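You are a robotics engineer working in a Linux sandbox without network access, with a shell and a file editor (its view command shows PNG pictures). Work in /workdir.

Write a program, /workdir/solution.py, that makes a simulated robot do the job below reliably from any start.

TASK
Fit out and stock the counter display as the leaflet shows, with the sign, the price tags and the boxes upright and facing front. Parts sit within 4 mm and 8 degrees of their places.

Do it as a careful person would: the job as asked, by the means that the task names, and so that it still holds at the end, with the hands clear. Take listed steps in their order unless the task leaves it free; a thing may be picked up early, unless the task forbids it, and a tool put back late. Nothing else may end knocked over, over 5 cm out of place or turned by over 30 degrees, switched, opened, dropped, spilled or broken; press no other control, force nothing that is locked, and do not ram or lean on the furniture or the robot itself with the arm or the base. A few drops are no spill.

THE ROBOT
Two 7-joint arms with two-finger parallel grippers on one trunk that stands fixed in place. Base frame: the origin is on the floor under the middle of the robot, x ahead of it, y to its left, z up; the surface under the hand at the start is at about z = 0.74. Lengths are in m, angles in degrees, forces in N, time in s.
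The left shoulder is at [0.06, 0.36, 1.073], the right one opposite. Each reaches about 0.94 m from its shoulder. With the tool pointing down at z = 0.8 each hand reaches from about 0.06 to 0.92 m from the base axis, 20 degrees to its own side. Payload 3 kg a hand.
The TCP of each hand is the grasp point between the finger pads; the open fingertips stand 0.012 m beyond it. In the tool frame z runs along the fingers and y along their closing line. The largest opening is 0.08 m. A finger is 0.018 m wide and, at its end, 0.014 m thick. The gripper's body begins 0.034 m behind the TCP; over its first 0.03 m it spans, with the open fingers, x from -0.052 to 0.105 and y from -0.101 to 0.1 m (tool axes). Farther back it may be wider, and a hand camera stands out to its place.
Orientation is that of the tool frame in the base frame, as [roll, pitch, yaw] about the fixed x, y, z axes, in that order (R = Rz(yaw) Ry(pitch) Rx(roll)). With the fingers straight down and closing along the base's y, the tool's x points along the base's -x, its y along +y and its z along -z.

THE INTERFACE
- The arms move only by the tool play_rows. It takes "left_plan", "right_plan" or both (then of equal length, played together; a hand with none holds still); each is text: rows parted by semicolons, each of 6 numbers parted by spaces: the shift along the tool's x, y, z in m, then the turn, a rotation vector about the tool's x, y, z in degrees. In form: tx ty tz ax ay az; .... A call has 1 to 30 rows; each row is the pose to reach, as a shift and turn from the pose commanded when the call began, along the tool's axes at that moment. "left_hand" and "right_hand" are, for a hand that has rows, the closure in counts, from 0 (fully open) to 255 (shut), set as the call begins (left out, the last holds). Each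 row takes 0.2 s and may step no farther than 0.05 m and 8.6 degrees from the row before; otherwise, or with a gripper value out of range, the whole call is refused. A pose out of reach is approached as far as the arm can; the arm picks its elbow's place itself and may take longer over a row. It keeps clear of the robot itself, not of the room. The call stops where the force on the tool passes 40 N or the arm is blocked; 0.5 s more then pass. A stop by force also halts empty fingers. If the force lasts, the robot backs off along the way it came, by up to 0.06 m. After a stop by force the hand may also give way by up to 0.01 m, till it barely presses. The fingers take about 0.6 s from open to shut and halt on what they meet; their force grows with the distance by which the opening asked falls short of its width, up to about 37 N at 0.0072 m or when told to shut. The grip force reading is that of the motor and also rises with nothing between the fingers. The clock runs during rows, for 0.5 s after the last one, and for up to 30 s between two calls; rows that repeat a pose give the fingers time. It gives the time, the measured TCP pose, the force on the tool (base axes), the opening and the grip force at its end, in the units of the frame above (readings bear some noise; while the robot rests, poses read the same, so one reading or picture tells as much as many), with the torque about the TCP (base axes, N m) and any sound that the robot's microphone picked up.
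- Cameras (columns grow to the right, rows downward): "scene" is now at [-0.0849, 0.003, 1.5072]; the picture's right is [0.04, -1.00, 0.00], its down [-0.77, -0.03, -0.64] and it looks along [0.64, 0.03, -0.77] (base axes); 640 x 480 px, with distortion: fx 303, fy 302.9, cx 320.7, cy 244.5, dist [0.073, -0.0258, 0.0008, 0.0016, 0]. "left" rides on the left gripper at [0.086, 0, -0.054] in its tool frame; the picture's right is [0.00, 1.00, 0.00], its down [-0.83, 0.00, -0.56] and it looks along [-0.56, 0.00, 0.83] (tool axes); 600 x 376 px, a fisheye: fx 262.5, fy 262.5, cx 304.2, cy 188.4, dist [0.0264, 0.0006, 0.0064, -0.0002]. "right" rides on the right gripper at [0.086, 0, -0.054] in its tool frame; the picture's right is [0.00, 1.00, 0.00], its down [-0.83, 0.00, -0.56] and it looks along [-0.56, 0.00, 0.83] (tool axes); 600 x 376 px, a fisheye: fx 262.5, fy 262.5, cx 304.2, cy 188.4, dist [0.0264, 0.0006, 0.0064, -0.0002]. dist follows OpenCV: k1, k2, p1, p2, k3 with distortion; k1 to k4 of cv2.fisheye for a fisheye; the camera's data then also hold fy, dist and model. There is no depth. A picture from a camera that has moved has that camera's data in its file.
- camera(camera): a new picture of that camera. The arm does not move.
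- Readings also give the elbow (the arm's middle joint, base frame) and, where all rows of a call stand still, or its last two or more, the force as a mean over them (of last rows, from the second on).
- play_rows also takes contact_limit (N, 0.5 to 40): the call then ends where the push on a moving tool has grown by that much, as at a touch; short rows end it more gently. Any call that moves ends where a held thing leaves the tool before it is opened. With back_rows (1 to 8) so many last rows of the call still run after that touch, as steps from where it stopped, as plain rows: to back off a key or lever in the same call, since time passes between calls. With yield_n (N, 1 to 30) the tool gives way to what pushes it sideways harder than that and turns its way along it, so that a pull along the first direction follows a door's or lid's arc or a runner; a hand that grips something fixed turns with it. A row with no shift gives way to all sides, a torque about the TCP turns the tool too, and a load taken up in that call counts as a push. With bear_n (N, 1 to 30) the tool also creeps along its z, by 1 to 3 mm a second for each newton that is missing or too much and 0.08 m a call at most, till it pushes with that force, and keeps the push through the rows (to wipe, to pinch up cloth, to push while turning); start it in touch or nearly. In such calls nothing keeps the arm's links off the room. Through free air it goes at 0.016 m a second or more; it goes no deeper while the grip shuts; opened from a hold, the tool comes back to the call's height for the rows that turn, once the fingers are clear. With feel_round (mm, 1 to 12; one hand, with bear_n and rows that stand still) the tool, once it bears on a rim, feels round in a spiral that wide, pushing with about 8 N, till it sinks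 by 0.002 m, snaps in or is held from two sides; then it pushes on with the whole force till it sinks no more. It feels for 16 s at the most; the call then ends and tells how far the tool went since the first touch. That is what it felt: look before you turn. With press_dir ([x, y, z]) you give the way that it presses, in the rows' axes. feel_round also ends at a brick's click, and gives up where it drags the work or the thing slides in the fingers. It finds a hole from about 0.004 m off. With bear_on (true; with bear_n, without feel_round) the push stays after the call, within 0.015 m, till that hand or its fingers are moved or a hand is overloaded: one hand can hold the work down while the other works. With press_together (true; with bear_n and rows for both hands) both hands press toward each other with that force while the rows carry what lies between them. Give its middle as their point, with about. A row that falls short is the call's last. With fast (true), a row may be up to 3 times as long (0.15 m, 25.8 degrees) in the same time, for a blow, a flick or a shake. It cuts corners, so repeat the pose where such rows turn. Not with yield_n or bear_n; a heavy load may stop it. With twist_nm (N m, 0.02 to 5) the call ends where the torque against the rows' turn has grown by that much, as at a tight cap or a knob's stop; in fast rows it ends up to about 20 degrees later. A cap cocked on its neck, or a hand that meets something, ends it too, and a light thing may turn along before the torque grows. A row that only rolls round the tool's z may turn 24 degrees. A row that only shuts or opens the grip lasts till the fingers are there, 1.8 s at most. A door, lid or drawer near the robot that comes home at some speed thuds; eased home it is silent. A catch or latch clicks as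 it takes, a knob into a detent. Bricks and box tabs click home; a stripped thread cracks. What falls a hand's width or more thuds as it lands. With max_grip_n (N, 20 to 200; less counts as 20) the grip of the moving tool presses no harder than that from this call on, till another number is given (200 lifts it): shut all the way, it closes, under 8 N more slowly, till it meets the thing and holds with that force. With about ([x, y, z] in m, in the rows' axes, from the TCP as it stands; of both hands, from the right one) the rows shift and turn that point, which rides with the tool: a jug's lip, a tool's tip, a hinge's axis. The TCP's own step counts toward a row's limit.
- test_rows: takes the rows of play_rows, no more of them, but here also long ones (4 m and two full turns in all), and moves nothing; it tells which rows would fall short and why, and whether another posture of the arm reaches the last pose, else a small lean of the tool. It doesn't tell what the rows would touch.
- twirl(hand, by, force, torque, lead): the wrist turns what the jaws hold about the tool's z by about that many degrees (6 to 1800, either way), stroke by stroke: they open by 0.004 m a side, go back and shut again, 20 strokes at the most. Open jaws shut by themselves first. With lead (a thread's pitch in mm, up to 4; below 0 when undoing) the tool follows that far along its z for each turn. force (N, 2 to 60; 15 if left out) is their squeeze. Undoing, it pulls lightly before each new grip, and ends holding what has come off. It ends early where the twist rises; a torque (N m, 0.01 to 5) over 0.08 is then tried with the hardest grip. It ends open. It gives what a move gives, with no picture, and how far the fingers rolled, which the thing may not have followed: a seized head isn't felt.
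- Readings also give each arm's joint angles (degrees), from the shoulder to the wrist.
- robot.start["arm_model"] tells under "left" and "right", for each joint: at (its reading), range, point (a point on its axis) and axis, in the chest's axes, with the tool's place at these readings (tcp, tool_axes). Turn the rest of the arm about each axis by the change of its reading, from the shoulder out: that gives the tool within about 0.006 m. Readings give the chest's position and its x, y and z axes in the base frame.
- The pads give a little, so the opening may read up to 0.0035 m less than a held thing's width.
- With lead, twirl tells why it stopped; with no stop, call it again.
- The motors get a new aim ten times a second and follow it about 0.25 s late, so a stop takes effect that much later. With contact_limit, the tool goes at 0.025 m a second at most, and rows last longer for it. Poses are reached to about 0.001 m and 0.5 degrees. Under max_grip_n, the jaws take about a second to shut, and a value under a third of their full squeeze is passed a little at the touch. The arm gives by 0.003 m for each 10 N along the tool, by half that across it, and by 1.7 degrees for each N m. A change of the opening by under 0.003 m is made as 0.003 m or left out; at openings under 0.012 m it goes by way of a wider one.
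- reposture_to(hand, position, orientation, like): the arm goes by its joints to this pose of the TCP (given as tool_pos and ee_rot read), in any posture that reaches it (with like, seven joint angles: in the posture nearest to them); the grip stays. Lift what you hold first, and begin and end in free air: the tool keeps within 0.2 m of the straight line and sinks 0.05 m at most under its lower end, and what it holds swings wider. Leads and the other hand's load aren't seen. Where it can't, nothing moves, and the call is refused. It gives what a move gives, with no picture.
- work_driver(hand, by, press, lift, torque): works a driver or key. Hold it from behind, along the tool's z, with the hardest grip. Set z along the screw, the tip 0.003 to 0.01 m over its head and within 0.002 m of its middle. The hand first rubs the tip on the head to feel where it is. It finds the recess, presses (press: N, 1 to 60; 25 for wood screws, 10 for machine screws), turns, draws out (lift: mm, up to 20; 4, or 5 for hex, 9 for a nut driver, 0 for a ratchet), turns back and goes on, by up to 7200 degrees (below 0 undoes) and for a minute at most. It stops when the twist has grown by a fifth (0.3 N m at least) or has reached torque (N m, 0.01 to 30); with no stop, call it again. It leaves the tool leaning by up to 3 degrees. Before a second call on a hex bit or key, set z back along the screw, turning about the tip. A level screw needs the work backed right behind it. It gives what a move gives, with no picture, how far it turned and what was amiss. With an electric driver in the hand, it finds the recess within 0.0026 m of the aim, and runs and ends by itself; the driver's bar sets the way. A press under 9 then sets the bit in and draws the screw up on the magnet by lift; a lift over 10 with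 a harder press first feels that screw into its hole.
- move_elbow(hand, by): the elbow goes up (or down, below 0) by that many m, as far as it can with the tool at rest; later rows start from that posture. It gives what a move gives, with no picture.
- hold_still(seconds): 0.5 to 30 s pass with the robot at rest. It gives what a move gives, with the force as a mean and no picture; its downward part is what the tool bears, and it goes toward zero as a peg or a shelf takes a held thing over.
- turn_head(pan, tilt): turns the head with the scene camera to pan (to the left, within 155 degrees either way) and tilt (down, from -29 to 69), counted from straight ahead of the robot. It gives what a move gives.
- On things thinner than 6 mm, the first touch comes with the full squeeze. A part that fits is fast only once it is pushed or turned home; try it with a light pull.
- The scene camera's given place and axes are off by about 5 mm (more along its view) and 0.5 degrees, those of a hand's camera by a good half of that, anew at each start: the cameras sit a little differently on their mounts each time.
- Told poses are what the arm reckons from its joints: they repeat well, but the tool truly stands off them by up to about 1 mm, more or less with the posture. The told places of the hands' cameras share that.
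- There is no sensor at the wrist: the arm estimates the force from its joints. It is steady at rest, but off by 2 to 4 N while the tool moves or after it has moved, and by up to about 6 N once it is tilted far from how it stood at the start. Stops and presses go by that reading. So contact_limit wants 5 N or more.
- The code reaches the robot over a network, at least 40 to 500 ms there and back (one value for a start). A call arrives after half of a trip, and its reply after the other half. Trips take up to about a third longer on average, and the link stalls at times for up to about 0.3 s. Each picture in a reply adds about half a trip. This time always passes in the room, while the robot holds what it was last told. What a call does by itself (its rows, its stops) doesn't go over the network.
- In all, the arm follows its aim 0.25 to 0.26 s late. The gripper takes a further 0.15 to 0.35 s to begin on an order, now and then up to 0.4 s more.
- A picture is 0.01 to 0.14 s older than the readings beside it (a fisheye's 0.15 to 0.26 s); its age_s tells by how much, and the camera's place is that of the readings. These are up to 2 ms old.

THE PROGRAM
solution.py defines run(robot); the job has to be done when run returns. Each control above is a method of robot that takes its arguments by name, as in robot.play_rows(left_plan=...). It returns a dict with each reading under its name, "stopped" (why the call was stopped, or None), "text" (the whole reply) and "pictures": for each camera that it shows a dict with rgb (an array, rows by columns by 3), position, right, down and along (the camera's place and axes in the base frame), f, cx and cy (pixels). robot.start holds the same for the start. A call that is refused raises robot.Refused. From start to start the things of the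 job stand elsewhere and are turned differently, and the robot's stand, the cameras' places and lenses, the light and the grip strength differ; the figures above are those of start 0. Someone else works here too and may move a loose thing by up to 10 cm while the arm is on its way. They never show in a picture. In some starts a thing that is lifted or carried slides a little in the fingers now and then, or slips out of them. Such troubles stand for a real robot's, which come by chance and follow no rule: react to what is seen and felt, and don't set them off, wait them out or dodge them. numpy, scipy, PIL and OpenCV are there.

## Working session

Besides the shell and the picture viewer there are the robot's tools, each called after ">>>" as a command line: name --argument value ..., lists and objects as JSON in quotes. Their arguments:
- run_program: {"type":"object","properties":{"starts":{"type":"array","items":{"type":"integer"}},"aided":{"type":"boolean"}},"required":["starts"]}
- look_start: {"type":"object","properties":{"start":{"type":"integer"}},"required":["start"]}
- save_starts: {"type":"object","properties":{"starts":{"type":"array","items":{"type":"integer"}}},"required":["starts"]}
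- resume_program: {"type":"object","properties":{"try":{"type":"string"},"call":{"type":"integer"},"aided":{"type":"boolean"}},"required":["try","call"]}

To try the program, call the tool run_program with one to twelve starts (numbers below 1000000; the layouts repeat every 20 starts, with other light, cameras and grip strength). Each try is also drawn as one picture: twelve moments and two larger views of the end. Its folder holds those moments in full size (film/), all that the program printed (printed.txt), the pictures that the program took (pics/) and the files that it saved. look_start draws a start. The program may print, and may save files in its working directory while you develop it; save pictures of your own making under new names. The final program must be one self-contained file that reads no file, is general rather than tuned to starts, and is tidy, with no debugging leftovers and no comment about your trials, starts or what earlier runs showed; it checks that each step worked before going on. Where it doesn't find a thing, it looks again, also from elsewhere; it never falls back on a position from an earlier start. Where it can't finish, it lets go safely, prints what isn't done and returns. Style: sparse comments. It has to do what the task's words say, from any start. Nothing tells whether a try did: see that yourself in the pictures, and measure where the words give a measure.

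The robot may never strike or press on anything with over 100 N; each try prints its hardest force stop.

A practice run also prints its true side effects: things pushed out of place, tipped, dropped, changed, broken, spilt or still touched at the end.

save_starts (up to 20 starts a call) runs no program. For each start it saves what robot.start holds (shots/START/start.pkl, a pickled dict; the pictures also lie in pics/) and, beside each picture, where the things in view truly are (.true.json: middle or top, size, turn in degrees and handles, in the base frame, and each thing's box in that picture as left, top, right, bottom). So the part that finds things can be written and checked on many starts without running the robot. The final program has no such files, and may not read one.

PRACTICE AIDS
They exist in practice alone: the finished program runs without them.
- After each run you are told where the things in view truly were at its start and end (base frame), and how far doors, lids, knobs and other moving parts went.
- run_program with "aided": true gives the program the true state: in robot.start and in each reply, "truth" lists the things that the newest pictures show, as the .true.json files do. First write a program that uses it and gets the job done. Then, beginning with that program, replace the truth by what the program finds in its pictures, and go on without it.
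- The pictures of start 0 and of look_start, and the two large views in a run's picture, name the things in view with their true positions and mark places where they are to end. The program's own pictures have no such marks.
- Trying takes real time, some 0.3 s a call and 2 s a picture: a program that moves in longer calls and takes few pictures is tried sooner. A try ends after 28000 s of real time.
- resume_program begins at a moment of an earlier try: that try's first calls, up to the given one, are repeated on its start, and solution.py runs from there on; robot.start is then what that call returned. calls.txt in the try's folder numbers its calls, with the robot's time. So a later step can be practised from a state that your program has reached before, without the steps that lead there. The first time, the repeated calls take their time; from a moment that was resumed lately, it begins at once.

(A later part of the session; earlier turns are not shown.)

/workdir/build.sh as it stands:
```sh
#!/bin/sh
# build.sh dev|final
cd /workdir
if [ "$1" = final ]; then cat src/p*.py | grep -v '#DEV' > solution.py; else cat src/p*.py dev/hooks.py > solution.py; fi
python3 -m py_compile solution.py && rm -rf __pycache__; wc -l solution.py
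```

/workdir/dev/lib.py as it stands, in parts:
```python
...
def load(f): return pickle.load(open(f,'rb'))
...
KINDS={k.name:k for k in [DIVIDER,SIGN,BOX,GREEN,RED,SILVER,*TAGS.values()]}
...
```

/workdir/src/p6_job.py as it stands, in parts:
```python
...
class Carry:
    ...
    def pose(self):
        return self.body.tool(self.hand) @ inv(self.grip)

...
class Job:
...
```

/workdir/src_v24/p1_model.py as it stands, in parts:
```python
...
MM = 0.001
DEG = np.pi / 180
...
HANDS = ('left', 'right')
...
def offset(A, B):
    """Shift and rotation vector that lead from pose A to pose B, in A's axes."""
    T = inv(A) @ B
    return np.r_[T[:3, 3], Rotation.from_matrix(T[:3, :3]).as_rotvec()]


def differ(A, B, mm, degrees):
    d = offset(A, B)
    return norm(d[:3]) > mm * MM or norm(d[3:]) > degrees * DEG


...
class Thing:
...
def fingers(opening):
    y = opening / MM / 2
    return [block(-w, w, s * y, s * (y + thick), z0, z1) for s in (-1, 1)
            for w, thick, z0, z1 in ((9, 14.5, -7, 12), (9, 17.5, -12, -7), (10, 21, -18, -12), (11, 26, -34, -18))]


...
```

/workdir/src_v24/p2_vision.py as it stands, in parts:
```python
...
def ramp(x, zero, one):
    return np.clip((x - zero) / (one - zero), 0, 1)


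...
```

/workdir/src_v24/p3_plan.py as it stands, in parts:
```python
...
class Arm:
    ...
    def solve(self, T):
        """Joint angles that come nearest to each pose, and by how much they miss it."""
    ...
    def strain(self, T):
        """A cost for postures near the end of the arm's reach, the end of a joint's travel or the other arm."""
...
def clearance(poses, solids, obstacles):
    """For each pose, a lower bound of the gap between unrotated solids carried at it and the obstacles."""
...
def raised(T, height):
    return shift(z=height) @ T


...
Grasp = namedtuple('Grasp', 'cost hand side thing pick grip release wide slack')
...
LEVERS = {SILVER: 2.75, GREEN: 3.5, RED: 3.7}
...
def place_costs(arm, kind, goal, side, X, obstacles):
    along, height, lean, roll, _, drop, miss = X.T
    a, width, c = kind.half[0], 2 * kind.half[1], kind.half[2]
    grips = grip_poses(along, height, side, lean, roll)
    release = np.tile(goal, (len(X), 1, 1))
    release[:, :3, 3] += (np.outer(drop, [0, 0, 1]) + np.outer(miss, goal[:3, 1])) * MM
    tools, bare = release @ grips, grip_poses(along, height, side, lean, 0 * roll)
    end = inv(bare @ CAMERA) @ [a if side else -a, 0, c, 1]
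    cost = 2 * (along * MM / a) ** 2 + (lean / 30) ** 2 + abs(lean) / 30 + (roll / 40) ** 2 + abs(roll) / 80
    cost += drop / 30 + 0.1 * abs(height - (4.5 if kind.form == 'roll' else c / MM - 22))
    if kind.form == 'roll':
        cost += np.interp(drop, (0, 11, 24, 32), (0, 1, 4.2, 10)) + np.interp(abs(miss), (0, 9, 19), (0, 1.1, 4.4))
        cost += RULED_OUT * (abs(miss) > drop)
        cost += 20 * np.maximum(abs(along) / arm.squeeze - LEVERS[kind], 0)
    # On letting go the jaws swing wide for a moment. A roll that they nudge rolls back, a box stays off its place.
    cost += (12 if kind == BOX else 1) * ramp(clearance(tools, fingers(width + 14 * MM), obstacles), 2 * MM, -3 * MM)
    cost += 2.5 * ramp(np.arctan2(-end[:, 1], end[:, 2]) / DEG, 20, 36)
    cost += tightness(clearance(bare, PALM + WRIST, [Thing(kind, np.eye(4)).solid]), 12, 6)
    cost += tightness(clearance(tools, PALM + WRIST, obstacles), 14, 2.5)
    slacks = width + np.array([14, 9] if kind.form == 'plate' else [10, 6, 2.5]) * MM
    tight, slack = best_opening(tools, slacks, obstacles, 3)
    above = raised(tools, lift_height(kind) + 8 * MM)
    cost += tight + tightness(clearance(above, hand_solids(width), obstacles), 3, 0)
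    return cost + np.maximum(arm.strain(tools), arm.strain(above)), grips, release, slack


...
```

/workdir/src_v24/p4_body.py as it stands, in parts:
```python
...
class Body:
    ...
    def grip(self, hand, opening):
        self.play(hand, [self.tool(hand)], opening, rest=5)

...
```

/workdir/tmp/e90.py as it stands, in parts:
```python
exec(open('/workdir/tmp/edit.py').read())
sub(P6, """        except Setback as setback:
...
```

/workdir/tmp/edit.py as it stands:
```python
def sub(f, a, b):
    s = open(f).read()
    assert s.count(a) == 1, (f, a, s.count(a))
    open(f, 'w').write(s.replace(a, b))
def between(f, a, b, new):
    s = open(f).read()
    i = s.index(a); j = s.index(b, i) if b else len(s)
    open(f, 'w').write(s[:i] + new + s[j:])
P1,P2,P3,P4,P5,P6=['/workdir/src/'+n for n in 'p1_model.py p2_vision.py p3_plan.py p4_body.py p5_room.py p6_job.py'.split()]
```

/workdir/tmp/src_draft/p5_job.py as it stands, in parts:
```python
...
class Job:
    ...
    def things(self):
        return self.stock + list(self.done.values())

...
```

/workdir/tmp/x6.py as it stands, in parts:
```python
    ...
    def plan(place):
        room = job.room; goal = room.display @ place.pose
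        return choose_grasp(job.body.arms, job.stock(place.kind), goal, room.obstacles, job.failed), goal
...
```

```bash
cd /workdir && cat tmp/t61.py; cat > tmp/t72.py <<'EOF'
import sys
cases=sys.argv[2:]; variant=sys.argv[1]
exec(open('/workdir/dev/lib.py').read())
def dev(*a): pass
def job_at(run,place_name,nth=0):
    run='/workdir/runs/'+run; n=int(run.split('start')[1]); E,R=load(run+'/ev.pkl')
    st=load('/workdir/shots/%d/start.pkl'%(n%20))
    class Rb: start=st
    job=Job(Rb); G=[e for e in E if e['what']=='grasp']; e=[g for g in G if g['place']==place_name][nth]; room=job.room
    room.display=e['display']; room.things=[Thing(KINDS[k],p) for k,p in e['things']]
    job.emptied=[Thing(KINDS[k],p) for k,p in G[0]['things'] if not any(norm(t.pose[:3,3]-p[:3,3])<0.01 for t in room.things)]
    for place in job.steps:
        if place.name==place_name: break
        job.done[place.name]=min((t for t in room.things if t.kind==place.kind),key=lambda t:norm((t.pose-room.display@place.pose)[:3,3]))
    for h in HANDS:
        F=[r[3][h+'_grasp_force'] for r in R if r[0]<e['call'] and r[2].get(h+'_hand')==255 and r[3][h+'_opening']>0.002]
        if F: job.body.arms[h].squeeze=max(F[-1],15)
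    return job,place,e
def desc(job,place,g,goal):
    z=g.grip[:3,2]
    return '%s c%.1f s%.0f cam%+d ln%.0f rl%.0f rel%s F%.0f from%s %s'%(g.hand[0],g.cost,g.grip[0,3]/MM,np.sign(g.grip[0,0]),np.arcsin(z[0])/DEG,np.arctan2(z[1],-z[2])/DEG,(offset(goal,g.release)[1:3]/MM).round(0),job.body.arms[g.hand].squeeze,g.thing.pose[:2,3].round(3),'VIA'*int(differ(goal,job.room.display@place.pose,1,1)))
if variant!='lib':
  for c in cases:
    run,name=c.split(':'); job,place,e=job_at(run,name)
    print(c,'| was',desc(job,place,Grasp(*e['grasp'])._replace(thing=job.room.things[e['grasp'][3]]),job.room.display@place.pose))
    try: print('     now',desc(job,place,*job.plan(place)))
    except Setback as s: print('     now',s)
    sys.stdout.flush()
EOF
cat > tmp/e91.py <<'EOF'
exec(open('/workdir/tmp/edit.py').read())
sub(P3, "ramp(clearance(tools, fingers(width + 14 * MM), obstacles), 2 * MM, -3 * MM)", "ramp(clearance(tools, fingers(width + 14 * MM), obstacles), 4 * MM, -3 * MM)")
sub(P3, """        cost += 20 * np.maximum(abs(along) / arm.squeeze - LEVERS[kind], 0)
""", """        cost += 20 * np.maximum(abs(along) / arm.squeeze - LEVERS[kind], 0) + 5 * ramp(abs(along), 70, 86) ** 2
""")
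EOF
python3 tmp/e91.py
(python3 tmp/t72.py a '054_start249:green roll, top' '054_start274:green roll, top' '054_start268:green roll, top' '054_start288:green roll, top' '047_start194:green roll, top' > tmp/o1.txt 2>&1 &
python3 tmp/t72.py a '051_start247:green roll, front' '050_start228:green roll, front' '054_start250:box, front' '054_start268:box, front' '054_start274:box, front' '054_start267:box, front' > tmp/o2.txt 2>&1; wait); cat tmp/o1.txt tmp/o2.txt
```

```text
import sys
args=sys.argv[1:]; sys.argv=sys.argv[:1]+['x']
exec(open('/workdir/tmp/t57.py').read())
def setup(run,shot,x,y,yaw,dy=0,dx=0,squeeze=30):
    job,_=job_at(run,0,shot); room=job.room; room.display=shift(x,y,TABLE)@turn('z',yaw)
    for t in room.things: t.pose=shift(dx,dy)@t.pose
    room.rack=[s for t in room.things if t.kind.form=='plate' for s in holder(t)]
    for a in job.body.arms.values(): a.squeeze=squeeze
    return job
def force(job,place):
    t=max(job.stock(place.kind),key=lambda t:-abs(t.pose[1,3])); job.emptied.append(Thing(t.kind,t.pose)); t.pose=job.room.display@place.pose; job.done[place.name]=t
def sim(job,only=None):
    room=job.room; out=[]; t0=time.time()
    for place in job.steps:
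        if only and not any(o in place.name for o in only): force(job,place); continue
        for k in range(3):
            try: g,via=job.plan(place)
            except Setback as s: out.append('**%s FAIL**'%place.name); force(job,place); break
            if not room.on_display(g.thing.pose): job.emptied.append(Thing(g.thing.kind,g.thing.pose))
            g.thing.pose=via
            end=not differ(via,room.display@place.pose,1,1)
            if g.cost>8 or not end: out.append('%s %s%.0f%s'%(place.name,g.hand[0],g.cost,'' if end else '(via)'))
            if end: job.done[place.name]=g.thing; break
    print((room.display[:2,3]).round(3),'%.0f:'%heading(room.display),'; '.join(out),'(%.0f s)'%(time.time()-t0),flush=True)
if args and args[0]=='a':
    for x,y,yaw,dy in ((0.715,-0.005,-95,0),(0.715,-0.005,-85,0),(0.715,0.2,-95,0.16),(0.715,0.2,-85,0.16),(0.715,0.09,-90,0.06)):
        sim(setup('050_start234',14,x,y,yaw,dy,0.01))
    for x,y,yaw,dy in ((0.56,-0.005,-95,-0.02),(0.56,0.2,-85,0.16)):
        sim(setup('051_start233',13,x,y,yaw,dy))
elif args and args[0]=='b':
    for x,y,yaw,dy in ((0.755,-0.03,-8,-0.1),(0.755,-0.03,8,-0.1),(0.755,0.07,0,-0.05),(0.755,0.22,8,0.06),(0.755,0.22,-8,0.06),(0.65,0.1,0,0)):
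        sim(setup('050_start227',7,x,y,yaw,dy))
054_start249:green roll, top | was r c6.9 s86 cam+1 ln-6 rl-1 rel[ 0. -0.] F32 from[ 0.72 -0.2 ] 
     now r c9.6 s47 cam+1 ln0 rl0 rel[ 0. -0.] F32 from[ 0.72 -0.2 ] 
054_start274:green roll, top | was r c5.6 s86 cam+1 ln-8 rl-3 rel[1. 4.] F44 from[ 0.75 -0.3 ] 
     now r c7.5 s38 cam+1 ln-0 rl-0 rel[0. 0.] F44 from[ 0.75 -0.3 ] 
054_start268:green roll, top | was l c9.9 s-86 cam-1 ln5 rl31 rel[ 0. 20.] F42 from[ 0.64 -0.3 ] 
     now l c11.1 s-72 cam-1 ln6 rl30 rel[-0. 21.] F42 from[ 0.64 -0.3 ] 
054_start288:green roll, top | was l c11.2 s-75 cam-1 ln4 rl32 rel[-0. 20.] F21 from[ 0.64 -0.3 ] 
     now l c11.5 s-71 cam-1 ln6 rl28 rel[-8. 16.] F21 from[ 0.64 -0.3 ] 
047_start194:green roll, top | was r c5.8 s86 cam+1 ln-9 rl0 rel[-0.  1.] F22 from[ 0.75 -0.3 ] 
     now r c7.7 s43 cam+1 ln-0 rl-0 rel[0. 0.] F22 from[ 0.75 -0.3 ] 
051_start247:green roll, front | was r c2.6 s-77 cam-1 ln3 rl4 rel[-148.  -61.] F43 from[ 0.7  -0.39] 
     now r c2.4 s-68 cam-1 ln1 rl9 rel[ 0. -0.] F43 from[ 0.7  -0.39] VIA
050_start228:green roll, front | was r c8.3 s-75 cam-1 ln-0 rl42 rel[-11.  12.] F43 from[ 0.64 -0.39] 
     now r c8.7 s-71 cam-1 ln-0 rl41 rel[-11.  11.] F43 from[ 0.64 -0.39] 
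054_start250:box, front | was l c4.1 s-33 cam-1 ln0 rl0 rel[ 0. 22.] F32 from[0.63 0.57] 
     now l c4.2 s-33 cam-1 ln0 rl0 rel[ 0. 22.] F32 from[0.63 0.57] 
054_start268:box, front | was l c4.1 s-32 cam-1 ln1 rl0 rel[ 0. 22.] F42 from[0.65 0.67] 
     now l c4.2 s-32 cam-1 ln0 rl0 rel[ 0. 22.] F42 from[0.65 0.67] 
054_start274:box, front | was l c4.4 s-33 cam-1 ln0 rl0 rel[ 0. 21.] F43 from[0.74 0.42] 
     now l c4.6 s-37 cam-1 ln-1 rl0 rel[ 0. 21.] F43 from[0.74 0.42] 
054_start267:box, front | was l c4.1 s-33 cam-1 ln1 rl0 rel[ 0. 22.] F34 from[0.63 0.66] 
     now l c4.2 s-33 cam-1 ln0 rl0 rel[ 0. 21.] F34 from[0.63 0.66] 
```

```bash
cd /workdir && cat > tmp/t73.py <<'EOF'
import sys; sys.argv=['x','lib']
exec(open('/workdir/tmp/t72.py').read())
for c in ('054_start249:green roll, top','054_start274:green roll, top'):
    run,name=c.split(':'); job,place,e=job_at(run,name)
    old=Grasp(*e['grasp'])._replace(thing=job.room.things[e['grasp'][3]]); g,goal=job.plan(place)
    for G in (old,g):
        arm=job.body.arms[G.hand]; T=np.array([G.thing.pose@G.pick,raised(G.thing.pose@G.pick,0.035),G.release@G.grip])
        print(desc(job,place,G,goal),'side',G.side); print((arm.solve(T)[0]/DEG).round(0),arm.strain(T), T[:,:3,3].round(3).tolist())
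EOF
python3 tmp/t73.py
```

```text
r c6.9 s86 cam+1 ln-6 rl-1 rel[ 0. -0.] F32 from[ 0.72 -0.2 ]  side 180
[[  11.   69.    0.   52.    8.   64. -176.]
 [  11.   64.    0.   55.    8.   66. -176.]
 [  22.   38.    0.   92.    7.   49.  -73.]] [0.59 0.38 0.  ] [[0.809, -0.193, 0.773], [0.809, -0.193, 0.808], [0.705, -0.087, 0.887]]
r c9.6 s47 cam+1 ln0 rl0 rel[ 0. -0.] F32 from[ 0.72 -0.2 ]  side 180
[[ 12.  41.   0. 106.  38.  35. -22.]
 [ 12.  37.   0. 107.  35.  38. -20.]
 [ 26.  41.   0.  86.  -0.  53. -64.]] [0. 0. 0.] [[0.676, -0.2, 0.772], [0.676, -0.2, 0.807], [0.705, -0.048, 0.887]]
r c5.6 s86 cam+1 ln-8 rl-3 rel[1. 4.] F44 from[ 0.75 -0.3 ]  side 180
[[  6.  37.   0. 118.  19.  18. -13.]
 [  5.  32.   0. 119.  17.  21. -11.]
 [ 12.  43.   0.  81.  10.  58. -83.]] [0. 0. 0.] [[0.667, -0.307, 0.771], [0.667, -0.307, 0.806], [0.763, -0.19, 0.89]]
r c7.5 s38 cam+1 ln-0 rl-0 rel[0. 0.] F44 from[ 0.75 -0.3 ]  side 180
[[  2.  44.   0.  99.  28.  39. -21.]
 [  2.  40.   0. 101.  27.  42. -20.]
 [ 17.  45.   0.  78.   0.  57. -72.]] [0. 0. 0.] [[0.715, -0.307, 0.773], [0.715, -0.307, 0.808], [0.763, -0.142, 0.887]]
```

```bash
cd /workdir && ./build.sh dev && cp -r src src_v25
```

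```text
1973 solution.py
```

>>> run_program --starts '[269,289,294,314,308,253,255,256,257,258,261,262]' --aided true

```text
start 269: the program ran to its end; ended at 1343 s after 706 calls; force stops 0; side effects: none; picture: runs/055_start269/film.png
truly, at the start (base frame, m): counter display middle [0.631, 0.111, 0.797], turned -90.0 degrees; white price tag middle [0.367, 0.069, 0.779], turned -90.0 degrees; red price tag middle [0.368, 0.289, 0.779], turned -90.0 degrees; yellow price tag middle [0.367, -0.041, 0.779], turned -90.0 degrees; green price tag middle [0.368, 0.179, 0.779], turned -90.0 degrees; shelf divider middle [0.426, 0.299, 0.784], turned -90.0 degrees; shelf divider middle [0.425, -0.051, 0.784], turned -90.0 degrees; header sign middle [0.425, 0.124, 0.825], turned -90.0 degrees; mini cling film roll middle [0.463, 0.45, 0.767], turned 3.0 degrees; mini cling film roll middle [0.462, 0.538, 0.767], turned -1.0 degrees; mini cling film roll middle [0.46, 0.626, 0.767], turned 2.0 degrees; mini cling film box middle [0.689, 0.434, 0.766], turned 2.0 degrees; mini cling film box middle [0.687, 0.509, 0.766], turned 0.0 degrees; mini cling film box middle [0.686, 0.584, 0.766], turned 2.0 degrees; mini cling film box middle [0.685, 0.659, 0.766], turned 0.0 degrees; snack bag roll middle [0.499, -0.198, 0.767], turned -178.0 degrees
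truly, at the end (base frame, m): counter display middle [0.631, 0.111, 0.797], turned -90.0 degrees; white price tag middle [0.484, 0.224, 0.777], turned -90.0 degrees; red price tag middle [0.484, -0.001, 0.777], turned -90.0 degrees; yellow price tag middle [0.633, 0.224, 0.838], turned -90.0 degrees; green price tag middle [0.632, -0.001, 0.838], turned -90.0 degrees; shelf divider middle [0.705, 0.111, 0.859], turned 0.0 degrees; shelf divider middle [0.558, 0.111, 0.798], turned 180.0 degrees; header sign middle [0.776, 0.111, 0.9], turned -90.0 degrees; mini cling film roll middle [0.589, 0.222, 0.787], turned -90.0 degrees; mini cling film roll middle [0.557, 0.224, 0.82], turned -90.0 degrees; mini cling film roll middle [0.526, 0.223, 0.787], turned -90.0 degrees; mini cling film box middle [0.675, 0.223, 0.892], turned -90.0 degrees; mini cling film box middle [0.673, 0.223, 0.847], turned -90.0 degrees; mini cling film box middle [0.736, 0.224, 0.892], turned -90.0 degrees; mini cling film box middle [0.736, 0.223, 0.847], turned -90.0 degrees; snack bag roll middle [0.525, -0.002, 0.787], turned -90.0 degrees
The display is fitted out and stocked.

start 289: the program ran to its end; ended at 1222 s after 504 calls; force stops 0; side effects: none; picture: runs/055_start289/film.png
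truly, at the start (base frame, m): counter display middle [0.631, 0.111, 0.797], turned -90.0 degrees; white price tag middle [0.367, 0.069, 0.779], turned -90.0 degrees; red price tag middle [0.368, 0.289, 0.779], turned -90.0 degrees; yellow price tag middle [0.367, -0.041, 0.779], turned -90.0 degrees; green price tag middle [0.368, 0.179, 0.779], turned -90.0 degrees; shelf divider middle [0.426, 0.299, 0.784], turned -90.0 degrees; shelf divider middle [0.425, -0.051, 0.784], turned -90.0 degrees; header sign middle [0.425, 0.124, 0.825], turned -90.0 degrees; mini cling film roll middle [0.463, 0.45, 0.767], turned 3.0 degrees; mini cling film roll middle [0.462, 0.538, 0.767], turned -1.0 degrees; mini cling film roll middle [0.46, 0.626, 0.767], turned 2.0 degrees; mini cling film box middle [0.689, 0.434, 0.766], turned 2.0 degrees; mini cling film box middle [0.687, 0.509, 0.766], turned 0.0 degrees; mini cling film box middle [0.686, 0.584, 0.766], turned 2.0 degrees; mini cling film box middle [0.685, 0.659, 0.766], turned 0.0 degrees; snack bag roll middle [0.499, -0.198, 0.767], turned -178.0 degrees
truly, at the end (base frame, m): counter display middle [0.631, 0.111, 0.797], turned -90.0 degrees; white price tag middle [0.356, 0.08, 0.779], turned -90.0 degrees; red price tag middle [0.358, 0.3, 0.779], turned -90.0 degrees; yellow price tag middle [0.355, -0.03, 0.779], turned -90.0 degrees; green price tag middle [0.357, 0.19, 0.779], turned -90.0 degrees; shelf divider middle [0.416, 0.309, 0.784], turned -90.0 degrees; shelf divider middle [0.705, 0.111, 0.859], turned -180.0 degrees; header sign middle [0.415, 0.131, 0.83], turned -91.0 degrees; mini cling film roll middle [0.463, 0.451, 0.767], turned 3.0 degrees; mini cling film roll middle [0.462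, 0.539, 0.767], turned -1.0 degrees; mini cling film roll middle [0.46, 0.627, 0.767], turned 2.0 degrees; mini cling film box middle [0.688, 0.434, 0.766], turned 2.0 degrees; mini cling film box middle [0.687, 0.509, 0.766], turned 0.0 degrees; mini cling film box middle [0.686, 0.584, 0.766], turned 1.0 degrees; mini cling film box middle [0.685, 0.659, 0.766], turned -1.0 degrees; snack bag roll middle [0.499, -0.198, 0.767], turned -178.0 degrees
upper divider: the fingers met something
upper divider: the fingers met something
Stopping: the divider was not found
Not done: lower divider; sign; yellow tag; green tag; white tag; red tag; box, back; box, front; top box, back; top box, front; green roll, back; green roll, front; green roll, top; red roll, back; red roll, front; silver roll, back; silver roll, front; red roll, top; silver roll, top

start 294: the program ran to its end; ended at 1435 s after 698 calls; force stops 0; side effects: none; picture: runs/055_start294/film.png
truly, at the start (base frame, m): counter display middle [0.69, 0.01, 0.797], turned -91.0 degrees; white price tag middle [0.431, -0.029, 0.779], turned -90.0 degrees; red price tag middle [0.431, 0.191, 0.779], turned -90.0 degrees; yellow price tag middle [0.431, -0.139, 0.779], turned -90.0 degrees; green price tag middle [0.431, 0.081, 0.779], turned -90.0 degrees; shelf divider middle [0.489, 0.202, 0.784], turned -90.0 degrees; shelf divider middle [0.489, -0.148, 0.784], turned -90.0 degrees; header sign middle [0.489, 0.027, 0.825], turned -90.0 degrees; mini cling film roll middle [0.515, 0.365, 0.767], turned 1.0 degrees; mini cling film roll middle [0.517, 0.453, 0.767], turned -3.0 degrees; mini cling film roll middle [0.518, 0.541, 0.767], turned 0.0 degrees; mini cling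 film box middle [0.74, 0.341, 0.766], turned 0.0 degrees; mini cling film box middle [0.741, 0.416, 0.766], turned -2.0 degrees; mini cling film box middle [0.742, 0.491, 0.766], turned 0.0 degrees; mini cling film box middle [0.744, 0.566, 0.766], turned -2.0 degrees; snack bag roll middle [0.528, -0.3, 0.767], turned -179.0 degrees
truly, at the end (base frame, m): counter display middle [0.69, 0.01, 0.797], turned -91.0 degrees; white price tag middle [0.545, 0.125, 0.777], turned -91.0 degrees; red price tag middle [0.542, -0.101, 0.777], turned -91.0 degrees; yellow price tag middle [0.694, 0.122, 0.838], turned -91.0 degrees; green price tag middle [0.69, -0.104, 0.838], turned -91.0 degrees; shelf divider middle [0.765, 0.008, 0.859], turned -1.0 degrees; shelf divider middle [0.617, 0.011, 0.798], turned 179.0 degrees; header sign middle [0.837, 0.007, 0.9], turned -91.0 degrees; mini cling film roll middle [0.65, 0.125, 0.787], turned 89.0 degrees; mini cling film roll middle [0.619, 0.123, 0.821], turned -91.0 degrees; mini cling film roll middle [0.587, 0.123, 0.787], turned -91.0 degrees; mini cling film box middle [0.737, 0.122, 0.892], turned -90.0 degrees; mini cling film box middle [0.736, 0.121, 0.847], turned -91.0 degrees; mini cling film box middle [0.798, 0.12, 0.892], turned -91.0 degrees; snack bag roll middle [0.615, -0.101, 0.82], turned -91.0 degrees; snack bag roll middle [0.583, -0.102, 0.787], turned -91.0 degrees
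The display is fitted out and stocked.

start 314: the program ran to its end; ended at 1696 s after 708 calls; force stops 0; side effects: none; picture: runs/055_start314/film.png
truly, at the start (base frame, m): counter display middle [0.69, 0.01, 0.797], turned -91.0 degrees; white price tag middle [0.431, -0.029, 0.779], turned -90.0 degrees; red price tag middle [0.431, 0.191, 0.779], turned -90.0 degrees; yellow price tag middle [0.431, -0.139, 0.779], turned -90.0 degrees; green price tag middle [0.431, 0.081, 0.779], turned -90.0 degrees; shelf divider middle [0.489, 0.202, 0.784], turned -90.0 degrees; shelf divider middle [0.489, -0.148, 0.784], turned -90.0 degrees; header sign middle [0.489, 0.027, 0.825], turned -90.0 degrees; mini cling film roll middle [0.515, 0.365, 0.767], turned 1.0 degrees; mini cling film roll middle [0.517, 0.453, 0.767], turned -3.0 degrees; mini cling film roll middle [0.518, 0.541, 0.767], turned 0.0 degrees; mini cling film box middle [0.74, 0.341, 0.766], turned 0.0 degrees; mini cling film box middle [0.741, 0.416, 0.766], turned -2.0 degrees; mini cling film box middle [0.742, 0.491, 0.766], turned 0.0 degrees; mini cling film box middle [0.744, 0.566, 0.766], turned -2.0 degrees; snack bag roll middle [0.528, -0.3, 0.767], turned -179.0 degrees
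truly, at the end (base frame, m): counter display middle [0.689, 0.011, 0.797], turned -91.0 degrees; white price tag middle [0.546, 0.128, 0.777], turned -91.0 degrees; red price tag middle [0.54, -0.097, 0.777], turned -92.0 degrees; yellow price tag middle [0.694, 0.123, 0.838], turned -91.0 degrees; green price tag middle [0.688, -0.101, 0.838], turned -91.0 degrees; shelf divider middle [0.763, 0.009, 0.859], turned -1.0 degrees; shelf divider middle [0.616, 0.012, 0.798], turned 178.0 degrees; header sign middle [0.836, 0.007, 0.9], turned -91.0 degrees; mini cling film roll middle [0.587, 0.126, 0.787], turned 89.0 degrees; mini cling film roll middle [0.618, 0.124, 0.82], turned -91.0 degrees; mini cling film roll middle [0.65, 0.125, 0.787], turned -91.0 degrees; mini cling film box middle [0.736, 0.122, 0.892], turned -91.0 degrees; mini cling film box middle [0.736, 0.122, 0.847], turned -91.0 degrees; mini cling film box middle [0.797, 0.119, 0.892], turned -91.0 degrees; snack bag roll middle [0.581, -0.1, 0.787], turned -91.0 degrees; snack bag roll middle [0.613, -0.099, 0.82], turned -91.0 degrees
The display is fitted out and stocked.

start 308: the program ran to its end; ended at 1470 s after 709 calls; force stops 0; side effects: none; picture: runs/055_start308/film.png
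truly, at the start (base frame, m): counter display middle [0.723, 0.112, 0.797], turned -8.0 degrees; white price tag middle [0.355, 0.069, 0.779], turned -91.0 degrees; red price tag middle [0.358, 0.289, 0.779], turned -91.0 degrees; yellow price tag middle [0.353, -0.041, 0.779], turned -91.0 degrees; green price tag middle [0.356, 0.179, 0.779], turned -91.0 degrees; shelf divider middle [0.416, 0.298, 0.784], turned -91.0 degrees; shelf divider middle [0.411, -0.052, 0.784], turned -91.0 degrees; header sign middle [0.413, 0.123, 0.825], turned -91.0 degrees; mini cling film roll middle [0.429, 0.453, 0.767], turned 5.0 degrees; mini cling film roll middle [0.426, 0.541, 0.767], turned 1.0 degrees; mini cling film roll middle [0.422, 0.629, 0.767], turned 4.0 degrees; mini cling film box middle [0.655, 0.442, 0.766], turned 4.0 degrees; mini cling film box middle [0.652, 0.517, 0.766], turned 2.0 degrees; mini cling film box middle [0.649, 0.592, 0.766], turned 3.0 degrees; mini cling film box middle [0.645, 0.667, 0.766], turned 1.0 degrees; snack bag roll middle [0.416, -0.204, 0.767], turned -180.0 degrees
truly, at the end (base frame, m): counter display middle [0.723, 0.113, 0.797], turned -8.0 degrees; white price tag middle [0.589, -0.015, 0.777], turned -8.0 degrees; red price tag middle [0.813, -0.048, 0.777], turned -8.0 degrees; yellow price tag middle [0.612, 0.131, 0.838], turned -8.0 degrees; green price tag middle [0.834, 0.099, 0.838], turned -8.0 degrees; shelf divider middle [0.734, 0.188, 0.859], turned -99.0 degrees; shelf divider middle [0.712, 0.041, 0.798], turned -98.0 degrees; header sign middle [0.745, 0.259, 0.9], turned -8.0 degrees; mini cling film roll middle [0.606, 0.088, 0.787], turned 172.0 degrees; mini cling film roll middle [0.604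, 0.056, 0.821], turned -8.0 degrees; mini cling film roll middle [0.597, 0.025, 0.787], turned -8.0 degrees; mini cling film box middle [0.627, 0.233, 0.847], turned -8.0 degrees; mini cling film box middle [0.627, 0.234, 0.892], turned -8.0 degrees; mini cling film box middle [0.617, 0.171, 0.892], turned -8.0 degrees; mini cling film box middle [0.618, 0.172, 0.847], turned -8.0 degrees; snack bag roll middle [0.82, -0.008, 0.787], turned -8.0 degrees
The display is fitted out and stocked.

start 253: the program ran to its end; ended at 644 s after 304 calls; force stops 0; side effects: none; picture: runs/055_start253/film.png
truly, at the start (base frame, m): counter display middle [0.599, 0.038, 0.797], turned -87.0 degrees; white price tag middle [0.298, -0.023, 0.779], turned -90.0 degrees; red price tag middle [0.297, 0.197, 0.779], turned -90.0 degrees; yellow price tag middle [0.298, -0.133, 0.779], turned -90.0 degrees; green price tag middle [0.297, 0.087, 0.779], turned -90.0 degrees; shelf divider middle [0.355, 0.207, 0.784], turned -90.0 degrees; shelf divider middle [0.356, -0.143, 0.784], turned -90.0 degrees; header sign middle [0.356, 0.032, 0.825], turned -90.0 degrees; mini cling film roll middle [0.408, 0.356, 0.767], turned 1.0 degrees; mini cling film roll middle [0.409, 0.444, 0.767], turned -3.0 degrees; mini cling film roll middle [0.41, 0.532, 0.767], turned 0.0 degrees; mini cling film box middle [0.633, 0.333, 0.766], turned 0.0 degrees; mini cling film box middle [0.634, 0.408, 0.766], turned -2.0 degrees; mini cling film box middle [0.635, 0.483, 0.766], turned 0.0 degrees; mini cling film box middle [0.635, 0.558, 0.766], turned -2.0 degrees; snack bag roll middle [0.445, -0.329, 0.767], turned -175.0 degrees
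truly, at the end (base frame, m): counter display middle [0.599, 0.038, 0.797], turned -87.0 degrees; white price tag middle [0.298, -0.024, 0.779], turned -90.0 degrees; red price tag middle [0.297, 0.196, 0.779], turned -90.0 degrees; yellow price tag middle [0.298, -0.134, 0.779], turned -90.0 degrees; green price tag middle [0.297, 0.086, 0.779], turned -90.0 degrees; shelf divider middle [0.526, 0.034, 0.798], turned 3.0 degrees; shelf divider middle [0.674, 0.042, 0.859], turned -177.0 degrees; header sign middle [0.428, 0.136, 0.78], turned -130.0 degrees; mini cling film roll middle [0.408, 0.356, 0.767], turned 1.0 degrees; mini cling film roll middle [0.409, 0.444, 0.767], turned -3.0 degrees; mini cling film roll middle [0.41, 0.532, 0.767], turned 0.0 degrees; mini cling film box middle [0.633, 0.333, 0.766], turned 0.0 degrees; mini cling film box middle [0.634, 0.408, 0.766], turned -2.0 degrees; mini cling film box middle [0.635, 0.483, 0.766], turned 0.0 degrees; mini cling film box middle [0.635, 0.558, 0.766], turned -2.0 degrees; snack bag roll middle [0.445, -0.329, 0.767], turned -175.0 degrees
sign: stopped in row 8 (left hand): the held thing left the tool; the commanded pose is now the measured one
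Stopping: the sign was not found
Not done: sign; yellow tag; green tag; white tag; red tag; box, back; box, front; top box, back; top box, front; green roll, back; green roll, front; green roll, top; red roll, back; red roll, front; silver roll, back; silver roll, front; red roll, top; silver roll, top

start 255: the program ran to its end; ended at 1457 s after 691 calls; force stops 0; side effects: none; picture: runs/055_start255/film.png
truly, at the start (base frame, m): counter display middle [0.587, 0.098, 0.797], turned -91.0 degrees; white price tag middle [0.314, 0.066, 0.779], turned -90.0 degrees; red price tag middle [0.316, 0.286, 0.779], turned -90.0 degrees; yellow price tag middle [0.314, -0.044, 0.779], turned -90.0 degrees; green price tag middle [0.315, 0.176, 0.779], turned -90.0 degrees; shelf divider middle [0.374, 0.296, 0.784], turned -90.0 degrees; shelf divider middle [0.372, -0.054, 0.784], turned -90.0 degrees; header sign middle [0.373, 0.121, 0.825], turned -90.0 degrees; mini cling film roll middle [0.424, 0.457, 0.767], turned 0.0 degrees; mini cling film roll middle [0.427, 0.545, 0.767], turned -4.0 degrees; mini cling film roll middle [0.43, 0.633, 0.767], turned -1.0 degrees; mini cling film box middle [0.648, 0.428, 0.766], turned -1.0 degrees; mini cling film box middle [0.651, 0.503, 0.766], turned -3.0 degrees; mini cling film box middle [0.654, 0.578, 0.766], turned -2.0 degrees; mini cling film box middle [0.656, 0.653, 0.766], turned -4.0 degrees; snack bag roll middle [0.41, -0.22, 0.767], turned -176.0 degrees
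truly, at the end (base frame, m): counter display middle [0.587, 0.098, 0.797], turned -91.0 degrees; white price tag middle [0.443, 0.214, 0.777], turned -91.0 degrees; red price tag middle [0.438, -0.012, 0.777], turned -91.0 degrees; yellow price tag middle [0.591, 0.21, 0.838], turned -91.0 degrees; green price tag middle [0.586, -0.014, 0.838], turned -91.0 degrees; shelf divider middle [0.514, 0.1, 0.798], turned -1.0 degrees; shelf divider middle [0.661, 0.097, 0.859], turned 179.0 degrees; header sign middle [0.734, 0.094, 0.9], turned -91.0 degrees; mini cling film roll middle [0.516, 0.212, 0.821], turned -91.0 degrees; mini cling film roll middle [0.484, 0.214, 0.787], turned -91.0 degrees; mini cling film roll middle [0.548, 0.212, 0.787], turned -91.0 degrees; mini cling film box middle [0.634, 0.21, 0.892], turned -91.0 degrees; mini cling film box middle [0.633, 0.21, 0.847], turned -91.0 degrees; mini cling film box middle [0.694, 0.207, 0.892], turned -91.0 degrees; mini cling film box middle [0.695, 0.208, 0.847], turned -91.0 degrees; snack bag roll middle [0.511, -0.012, 0.82], turned 89.0 degrees
The display is fitted out and stocked.

start 256: the program ran to its end; ended at 1395 s after 689 calls; force stops 0; side effects: none; picture: runs/055_start256/film.png
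truly, at the start (base frame, m): counter display middle [0.635, 0.084, 0.797], turned -92.0 degrees; white price tag middle [0.354, 0.019, 0.779], turned -88.0 degrees; red price tag middle [0.347, 0.239, 0.779], turned -88.0 degrees; yellow price tag middle [0.357, -0.091, 0.779], turned -88.0 degrees; green price tag middle [0.35, 0.129, 0.779], turned -88.0 degrees; shelf divider middle [0.404, 0.251, 0.784], turned -88.0 degrees; shelf divider middle [0.415, -0.099, 0.784], turned -88.0 degrees; header sign middle [0.41, 0.076, 0.825], turned -88.0 degrees; mini cling film roll middle [0.465, 0.418, 0.767], turned 1.0 degrees; mini cling film roll middle [0.467, 0.506, 0.767], turned -3.0 degrees; mini cling film roll middle [0.469, 0.594, 0.767], turned 0.0 degrees; mini cling film box middle [0.689, 0.392, 0.766], turned 0.0 degrees; mini cling film box middle [0.691, 0.467, 0.766], turned -2.0 degrees; mini cling film box middle [0.693, 0.542, 0.766], turned -1.0 degrees; mini cling film box middle [0.695, 0.617, 0.766], turned -3.0 degrees; snack bag roll middle [0.478, -0.269, 0.767], turned -177.0 degrees
truly, at the end (base frame, m): counter display middle [0.635, 0.084, 0.797], turned -92.0 degrees; white price tag middle [0.493, 0.202, 0.777], turned -92.0 degrees; red price tag middle [0.484, -0.022, 0.777], turned -92.0 degrees; yellow price tag middle [0.641, 0.197, 0.838], turned -92.0 degrees; green price tag middle [0.632, -0.028, 0.838], turned -92.0 degrees; shelf divider middle [0.562, 0.087, 0.798], turned -2.0 degrees; shelf divider middle [0.709, 0.081, 0.859], turned 178.0 degrees; header sign middle [0.781, 0.077, 0.9], turned -92.0 degrees; mini cling film roll middle [0.566, 0.2, 0.82], turned -92.0 degrees; mini cling film roll middle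 [0.534, 0.2, 0.787], turned -92.0 degrees; mini cling film roll middle [0.598, 0.198, 0.787], turned -92.0 degrees; mini cling film box middle [0.683, 0.195, 0.892], turned -92.0 degrees; mini cling film box middle [0.683, 0.196, 0.847], turned -92.0 degrees; mini cling film box middle [0.744, 0.192, 0.892], turned -92.0 degrees; mini cling film box middle [0.745, 0.192, 0.847], turned -92.0 degrees; snack bag roll middle [0.589, -0.027, 0.787], turned -92.0 degrees
The display is fitted out and stocked.

start 257: the program ran to its end; ended at 1395 s after 694 calls; force stops 0; side effects: none; picture: runs/055_start257/film.png
truly, at the start (base frame, m): counter display middle [0.59, 0.028, 0.797], turned -93.0 degrees; white price tag middle [0.311, -0.029, 0.779], turned -90.0 degrees; red price tag middle [0.312, 0.191, 0.779], turned -90.0 degrees; yellow price tag middle [0.31, -0.139, 0.779], turned -90.0 degrees; green price tag middle [0.311, 0.081, 0.779], turned -90.0 degrees; shelf divider middle [0.37, 0.2, 0.784], turned -90.0 degrees; shelf divider middle [0.368, -0.15, 0.784], turned -90.0 degrees; header sign middle [0.369, 0.025, 0.825], turned -90.0 degrees; mini cling film roll middle [0.422, 0.351, 0.767], turned 5.0 degrees; mini cling film roll middle [0.417, 0.439, 0.767], turned 1.0 degrees; mini cling film roll middle [0.412, 0.527, 0.767], turned 4.0 degrees; mini cling film box middle [0.648, 0.343, 0.766], turned 4.0 degrees; mini cling film box middle [0.643, 0.418, 0.766], turned 2.0 degrees; mini cling film box middle [0.639, 0.493, 0.766], turned 4.0 degrees; mini cling film box middle [0.635, 0.568, 0.766], turned 2.0 degrees; snack bag roll middle [0.463, -0.305, 0.767], turned 178.0 degrees
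truly, at the end (base frame, m): counter display middle [0.59, 0.028, 0.797], turned -93.0 degrees; white price tag middle [0.449, 0.147, 0.777], turned -93.0 degrees; red price tag middle [0.438, -0.078, 0.777], turned -93.0 degrees; yellow price tag middle [0.597, 0.14, 0.838], turned -93.0 degrees; green price tag middle [0.586, -0.084, 0.838], turned -92.0 degrees; shelf divider middle [0.517, 0.032, 0.798], turned -3.0 degrees; shelf divider middle [0.664, 0.024, 0.859], turned 177.0 degrees; header sign middle [0.738, 0.02, 0.9], turned -93.0 degrees; mini cling film roll middle [0.553, 0.143, 0.787], turned -93.0 degrees; mini cling film roll middle [0.49, 0.147, 0.787], turned 87.0 degrees; mini cling film roll middle [0.522, 0.144, 0.821], turned -93.0 degrees; mini cling film box middle [0.64, 0.139, 0.892], turned -93.0 degrees; mini cling film box middle [0.637, 0.139, 0.847], turned -93.0 degrees; mini cling film box middle [0.7, 0.135, 0.892], turned -93.0 degrees; snack bag roll middle [0.543, -0.084, 0.787], turned -93.0 degrees; snack bag roll middle [0.479, -0.08, 0.787], turned 87.0 degrees
The display is fitted out and stocked.

start 258: the program ran to its end; ended at 1327 s after 677 calls; force stops 0; side effects: none; picture: runs/055_start258/film.png
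truly, at the start (base frame, m): counter display middle [0.591, 0.157, 0.797], turned -93.0 degrees; white price tag middle [0.323, 0.12, 0.779], turned -90.0 degrees; red price tag middle [0.323, 0.34, 0.779], turned -90.0 degrees; yellow price tag middle [0.323, 0.01, 0.779], turned -90.0 degrees; green price tag middle [0.323, 0.23, 0.779], turned -90.0 degrees; shelf divider middle [0.381, 0.35, 0.784], turned -90.0 degrees; shelf divider middle [0.381, 0.0, 0.784], turned -90.0 degrees; header sign middle [0.381, 0.175, 0.825], turned -90.0 degrees; mini cling film roll middle [0.425, 0.507, 0.767], turned 6.0 degrees; mini cling film roll middle [0.419, 0.595, 0.767], turned 2.0 degrees; mini cling film roll middle [0.412, 0.683, 0.767], turned 5.0 degrees; mini cling film box middle [0.651, 0.503, 0.766], turned 5.0 degrees; mini cling film box middle [0.646, 0.578, 0.766], turned 3.0 degrees; mini cling film box middle [0.64, 0.653, 0.766], turned 5.0 degrees; mini cling film box middle [0.635, 0.728, 0.766], turned 3.0 degrees; snack bag roll middle [0.462, -0.16, 0.767], turned 178.0 degrees
truly, at the end (base frame, m): counter display middle [0.592, 0.156, 0.797], turned -92.0 degrees; white price tag middle [0.45, 0.274, 0.777], turned -92.0 degrees; red price tag middle [0.441, 0.05, 0.777], turned -92.0 degrees; yellow price tag middle [0.598, 0.269, 0.838], turned -92.0 degrees; green price tag middle [0.589, 0.044, 0.838], turned -92.0 degrees; shelf divider middle [0.518, 0.159, 0.798], turned -2.0 degrees; shelf divider middle [0.666, 0.153, 0.859], turned 178.0 degrees; header sign middle [0.739, 0.149, 0.9], turned -92.0 degrees; mini cling film roll middle [0.523, 0.271, 0.82], turned -92.0 degrees; mini cling film roll middle [0.491, 0.274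, 0.787], turned -92.0 degrees; mini cling film roll middle [0.555, 0.271, 0.787], turned -92.0 degrees; mini cling film box middle [0.701, 0.264, 0.892], turned -92.0 degrees; mini cling film box middle [0.64, 0.267, 0.892], turned -92.0 degrees; mini cling film box middle [0.64, 0.267, 0.847], turned -92.0 degrees; snack bag roll middle [0.513, 0.047, 0.82], turned -92.0 degrees; snack bag roll middle [0.482, 0.049, 0.787], turned 88.0 degrees
The display is fitted out and stocked.

start 261: the program ran to its end; ended at 1634 s after 775 calls; force stops 0; side effects: none; picture: runs/055_start261/film.png
truly, at the start (base frame, m): counter display middle [0.605, 0.03, 0.797], turned -95.0 degrees; white price tag middle [0.304, -0.023, 0.779], turned -92.0 degrees; red price tag middle [0.313, 0.196, 0.779], turned -92.0 degrees; yellow price tag middle [0.3, -0.133, 0.779], turned -92.0 degrees; green price tag middle [0.309, 0.086, 0.779], turned -92.0 degrees; shelf divider middle [0.371, 0.204, 0.784], turned -92.0 degrees; shelf divider middle [0.357, -0.146, 0.784], turned -92.0 degrees; header sign middle [0.364, 0.029, 0.825], turned -92.0 degrees; mini cling film roll middle [0.432, 0.363, 0.767], turned 2.0 degrees; mini cling film roll middle [0.432, 0.451, 0.767], turned -2.0 degrees; mini cling film roll middle [0.432, 0.539, 0.767], turned 1.0 degrees; mini cling film box middle [0.657, 0.343, 0.766], turned 1.0 degrees; mini cling film box middle [0.657, 0.418, 0.766], turned -1.0 degrees; mini cling film box middle [0.657, 0.493, 0.766], turned 0.0 degrees; mini cling film box middle [0.657, 0.568, 0.766], turned -2.0 degrees; snack bag roll middle [0.513, -0.305, 0.767], turned -176.0 degrees
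truly, at the end (base frame, m): counter display middle [0.605, 0.03, 0.797], turned -95.0 degrees; white price tag middle [0.468, 0.154, 0.777], turned -94.0 degrees; red price tag middle [0.45, -0.071, 0.777], turned -95.0 degrees; yellow price tag middle [0.616, 0.142, 0.838], turned -95.0 degrees; green price tag middle [0.598, -0.082, 0.838], turned -95.0 degrees; shelf divider middle [0.533, 0.036, 0.798], turned -4.0 degrees; shelf divider middle [0.68, 0.024, 0.859], turned -5.0 degrees; header sign middle [0.752, 0.017, 0.9], turned -95.0 degrees; mini cling film roll middle [0.573, 0.145, 0.787], turned -95.0 degrees; mini cling film roll middle [0.541, 0.149, 0.821], turned -95.0 degrees; mini cling film roll middle [0.509, 0.15, 0.787], turned -95.0 degrees; mini cling film box middle [0.658, 0.139, 0.892], turned -95.0 degrees; mini cling film box middle [0.657, 0.138, 0.847], turned -95.0 degrees; mini cling film box middle [0.72, 0.133, 0.892], turned -94.0 degrees; mini cling film box middle [0.72, 0.133, 0.847], turned -95.0 degrees; snack bag roll middle [0.555, -0.078, 0.787], turned -95.0 degrees
The display is fitted out and stocked.

start 262: the program ran to its end; ended at 1425 s after 667 calls; force stops 0; side effects: none; picture: runs/055_start262/film.png
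truly, at the start (base frame, m): counter display middle [0.611, 0.172, 0.797], turned -91.0 degrees; white price tag middle [0.335, 0.139, 0.779], turned -91.0 degrees; red price tag middle [0.339, 0.359, 0.779], turned -91.0 degrees; yellow price tag middle [0.333, 0.029, 0.779], turned -91.0 degrees; green price tag middle [0.337, 0.249, 0.779], turned -91.0 degrees; shelf divider middle [0.398, 0.368, 0.784], turned -91.0 degrees; shelf divider middle [0.391, 0.018, 0.784], turned -91.0 degrees; header sign middle [0.394, 0.193, 0.825], turned -91.0 degrees; mini cling film roll middle [0.437, 0.518, 0.767], turned 2.0 degrees; mini cling film roll middle [0.437, 0.606, 0.767], turned -2.0 degrees; mini cling film roll middle [0.436, 0.694, 0.767], turned 1.0 degrees; mini cling film box middle [0.662, 0.499, 0.766], turned 1.0 degrees; mini cling film box middle [0.662, 0.574, 0.766], turned -1.0 degrees; mini cling film box middle [0.661, 0.649, 0.766], turned 1.0 degrees; mini cling film box middle [0.661, 0.724, 0.766], turned -1.0 degrees; snack bag roll middle [0.459, -0.159, 0.767], turned -179.0 degrees
truly, at the end (base frame, m): counter display middle [0.611, 0.172, 0.797], turned -91.0 degrees; white price tag middle [0.468, 0.288, 0.777], turned -91.0 degrees; red price tag middle [0.462, 0.064, 0.777], turned -92.0 degrees; yellow price tag middle [0.616, 0.284, 0.838], turned -91.0 degrees; green price tag middle [0.61, 0.06, 0.838], turned -91.0 degrees; shelf divider middle [0.685, 0.17, 0.859], turned -1.0 degrees; shelf divider middle [0.538, 0.174, 0.798], turned 179.0 degrees; header sign middle [0.758, 0.167, 0.9], turned -91.0 degrees; mini cling film roll middle [0.541, 0.285, 0.82], turned -91.0 degrees; mini cling film roll middle [0.509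, 0.286, 0.787], turned -91.0 degrees; mini cling film roll middle [0.572, 0.286, 0.787], turned -91.0 degrees; mini cling film box middle [0.657, 0.283, 0.892], turned -91.0 degrees; mini cling film box middle [0.658, 0.283, 0.847], turned -92.0 degrees; mini cling film box middle [0.72, 0.28, 0.892], turned -91.0 degrees; snack bag roll middle [0.567, 0.061, 0.787], turned -91.0 degrees; snack bag roll middle [0.535, 0.061, 0.821], turned 89.0 degrees
The display is fitted out and stocked.
```

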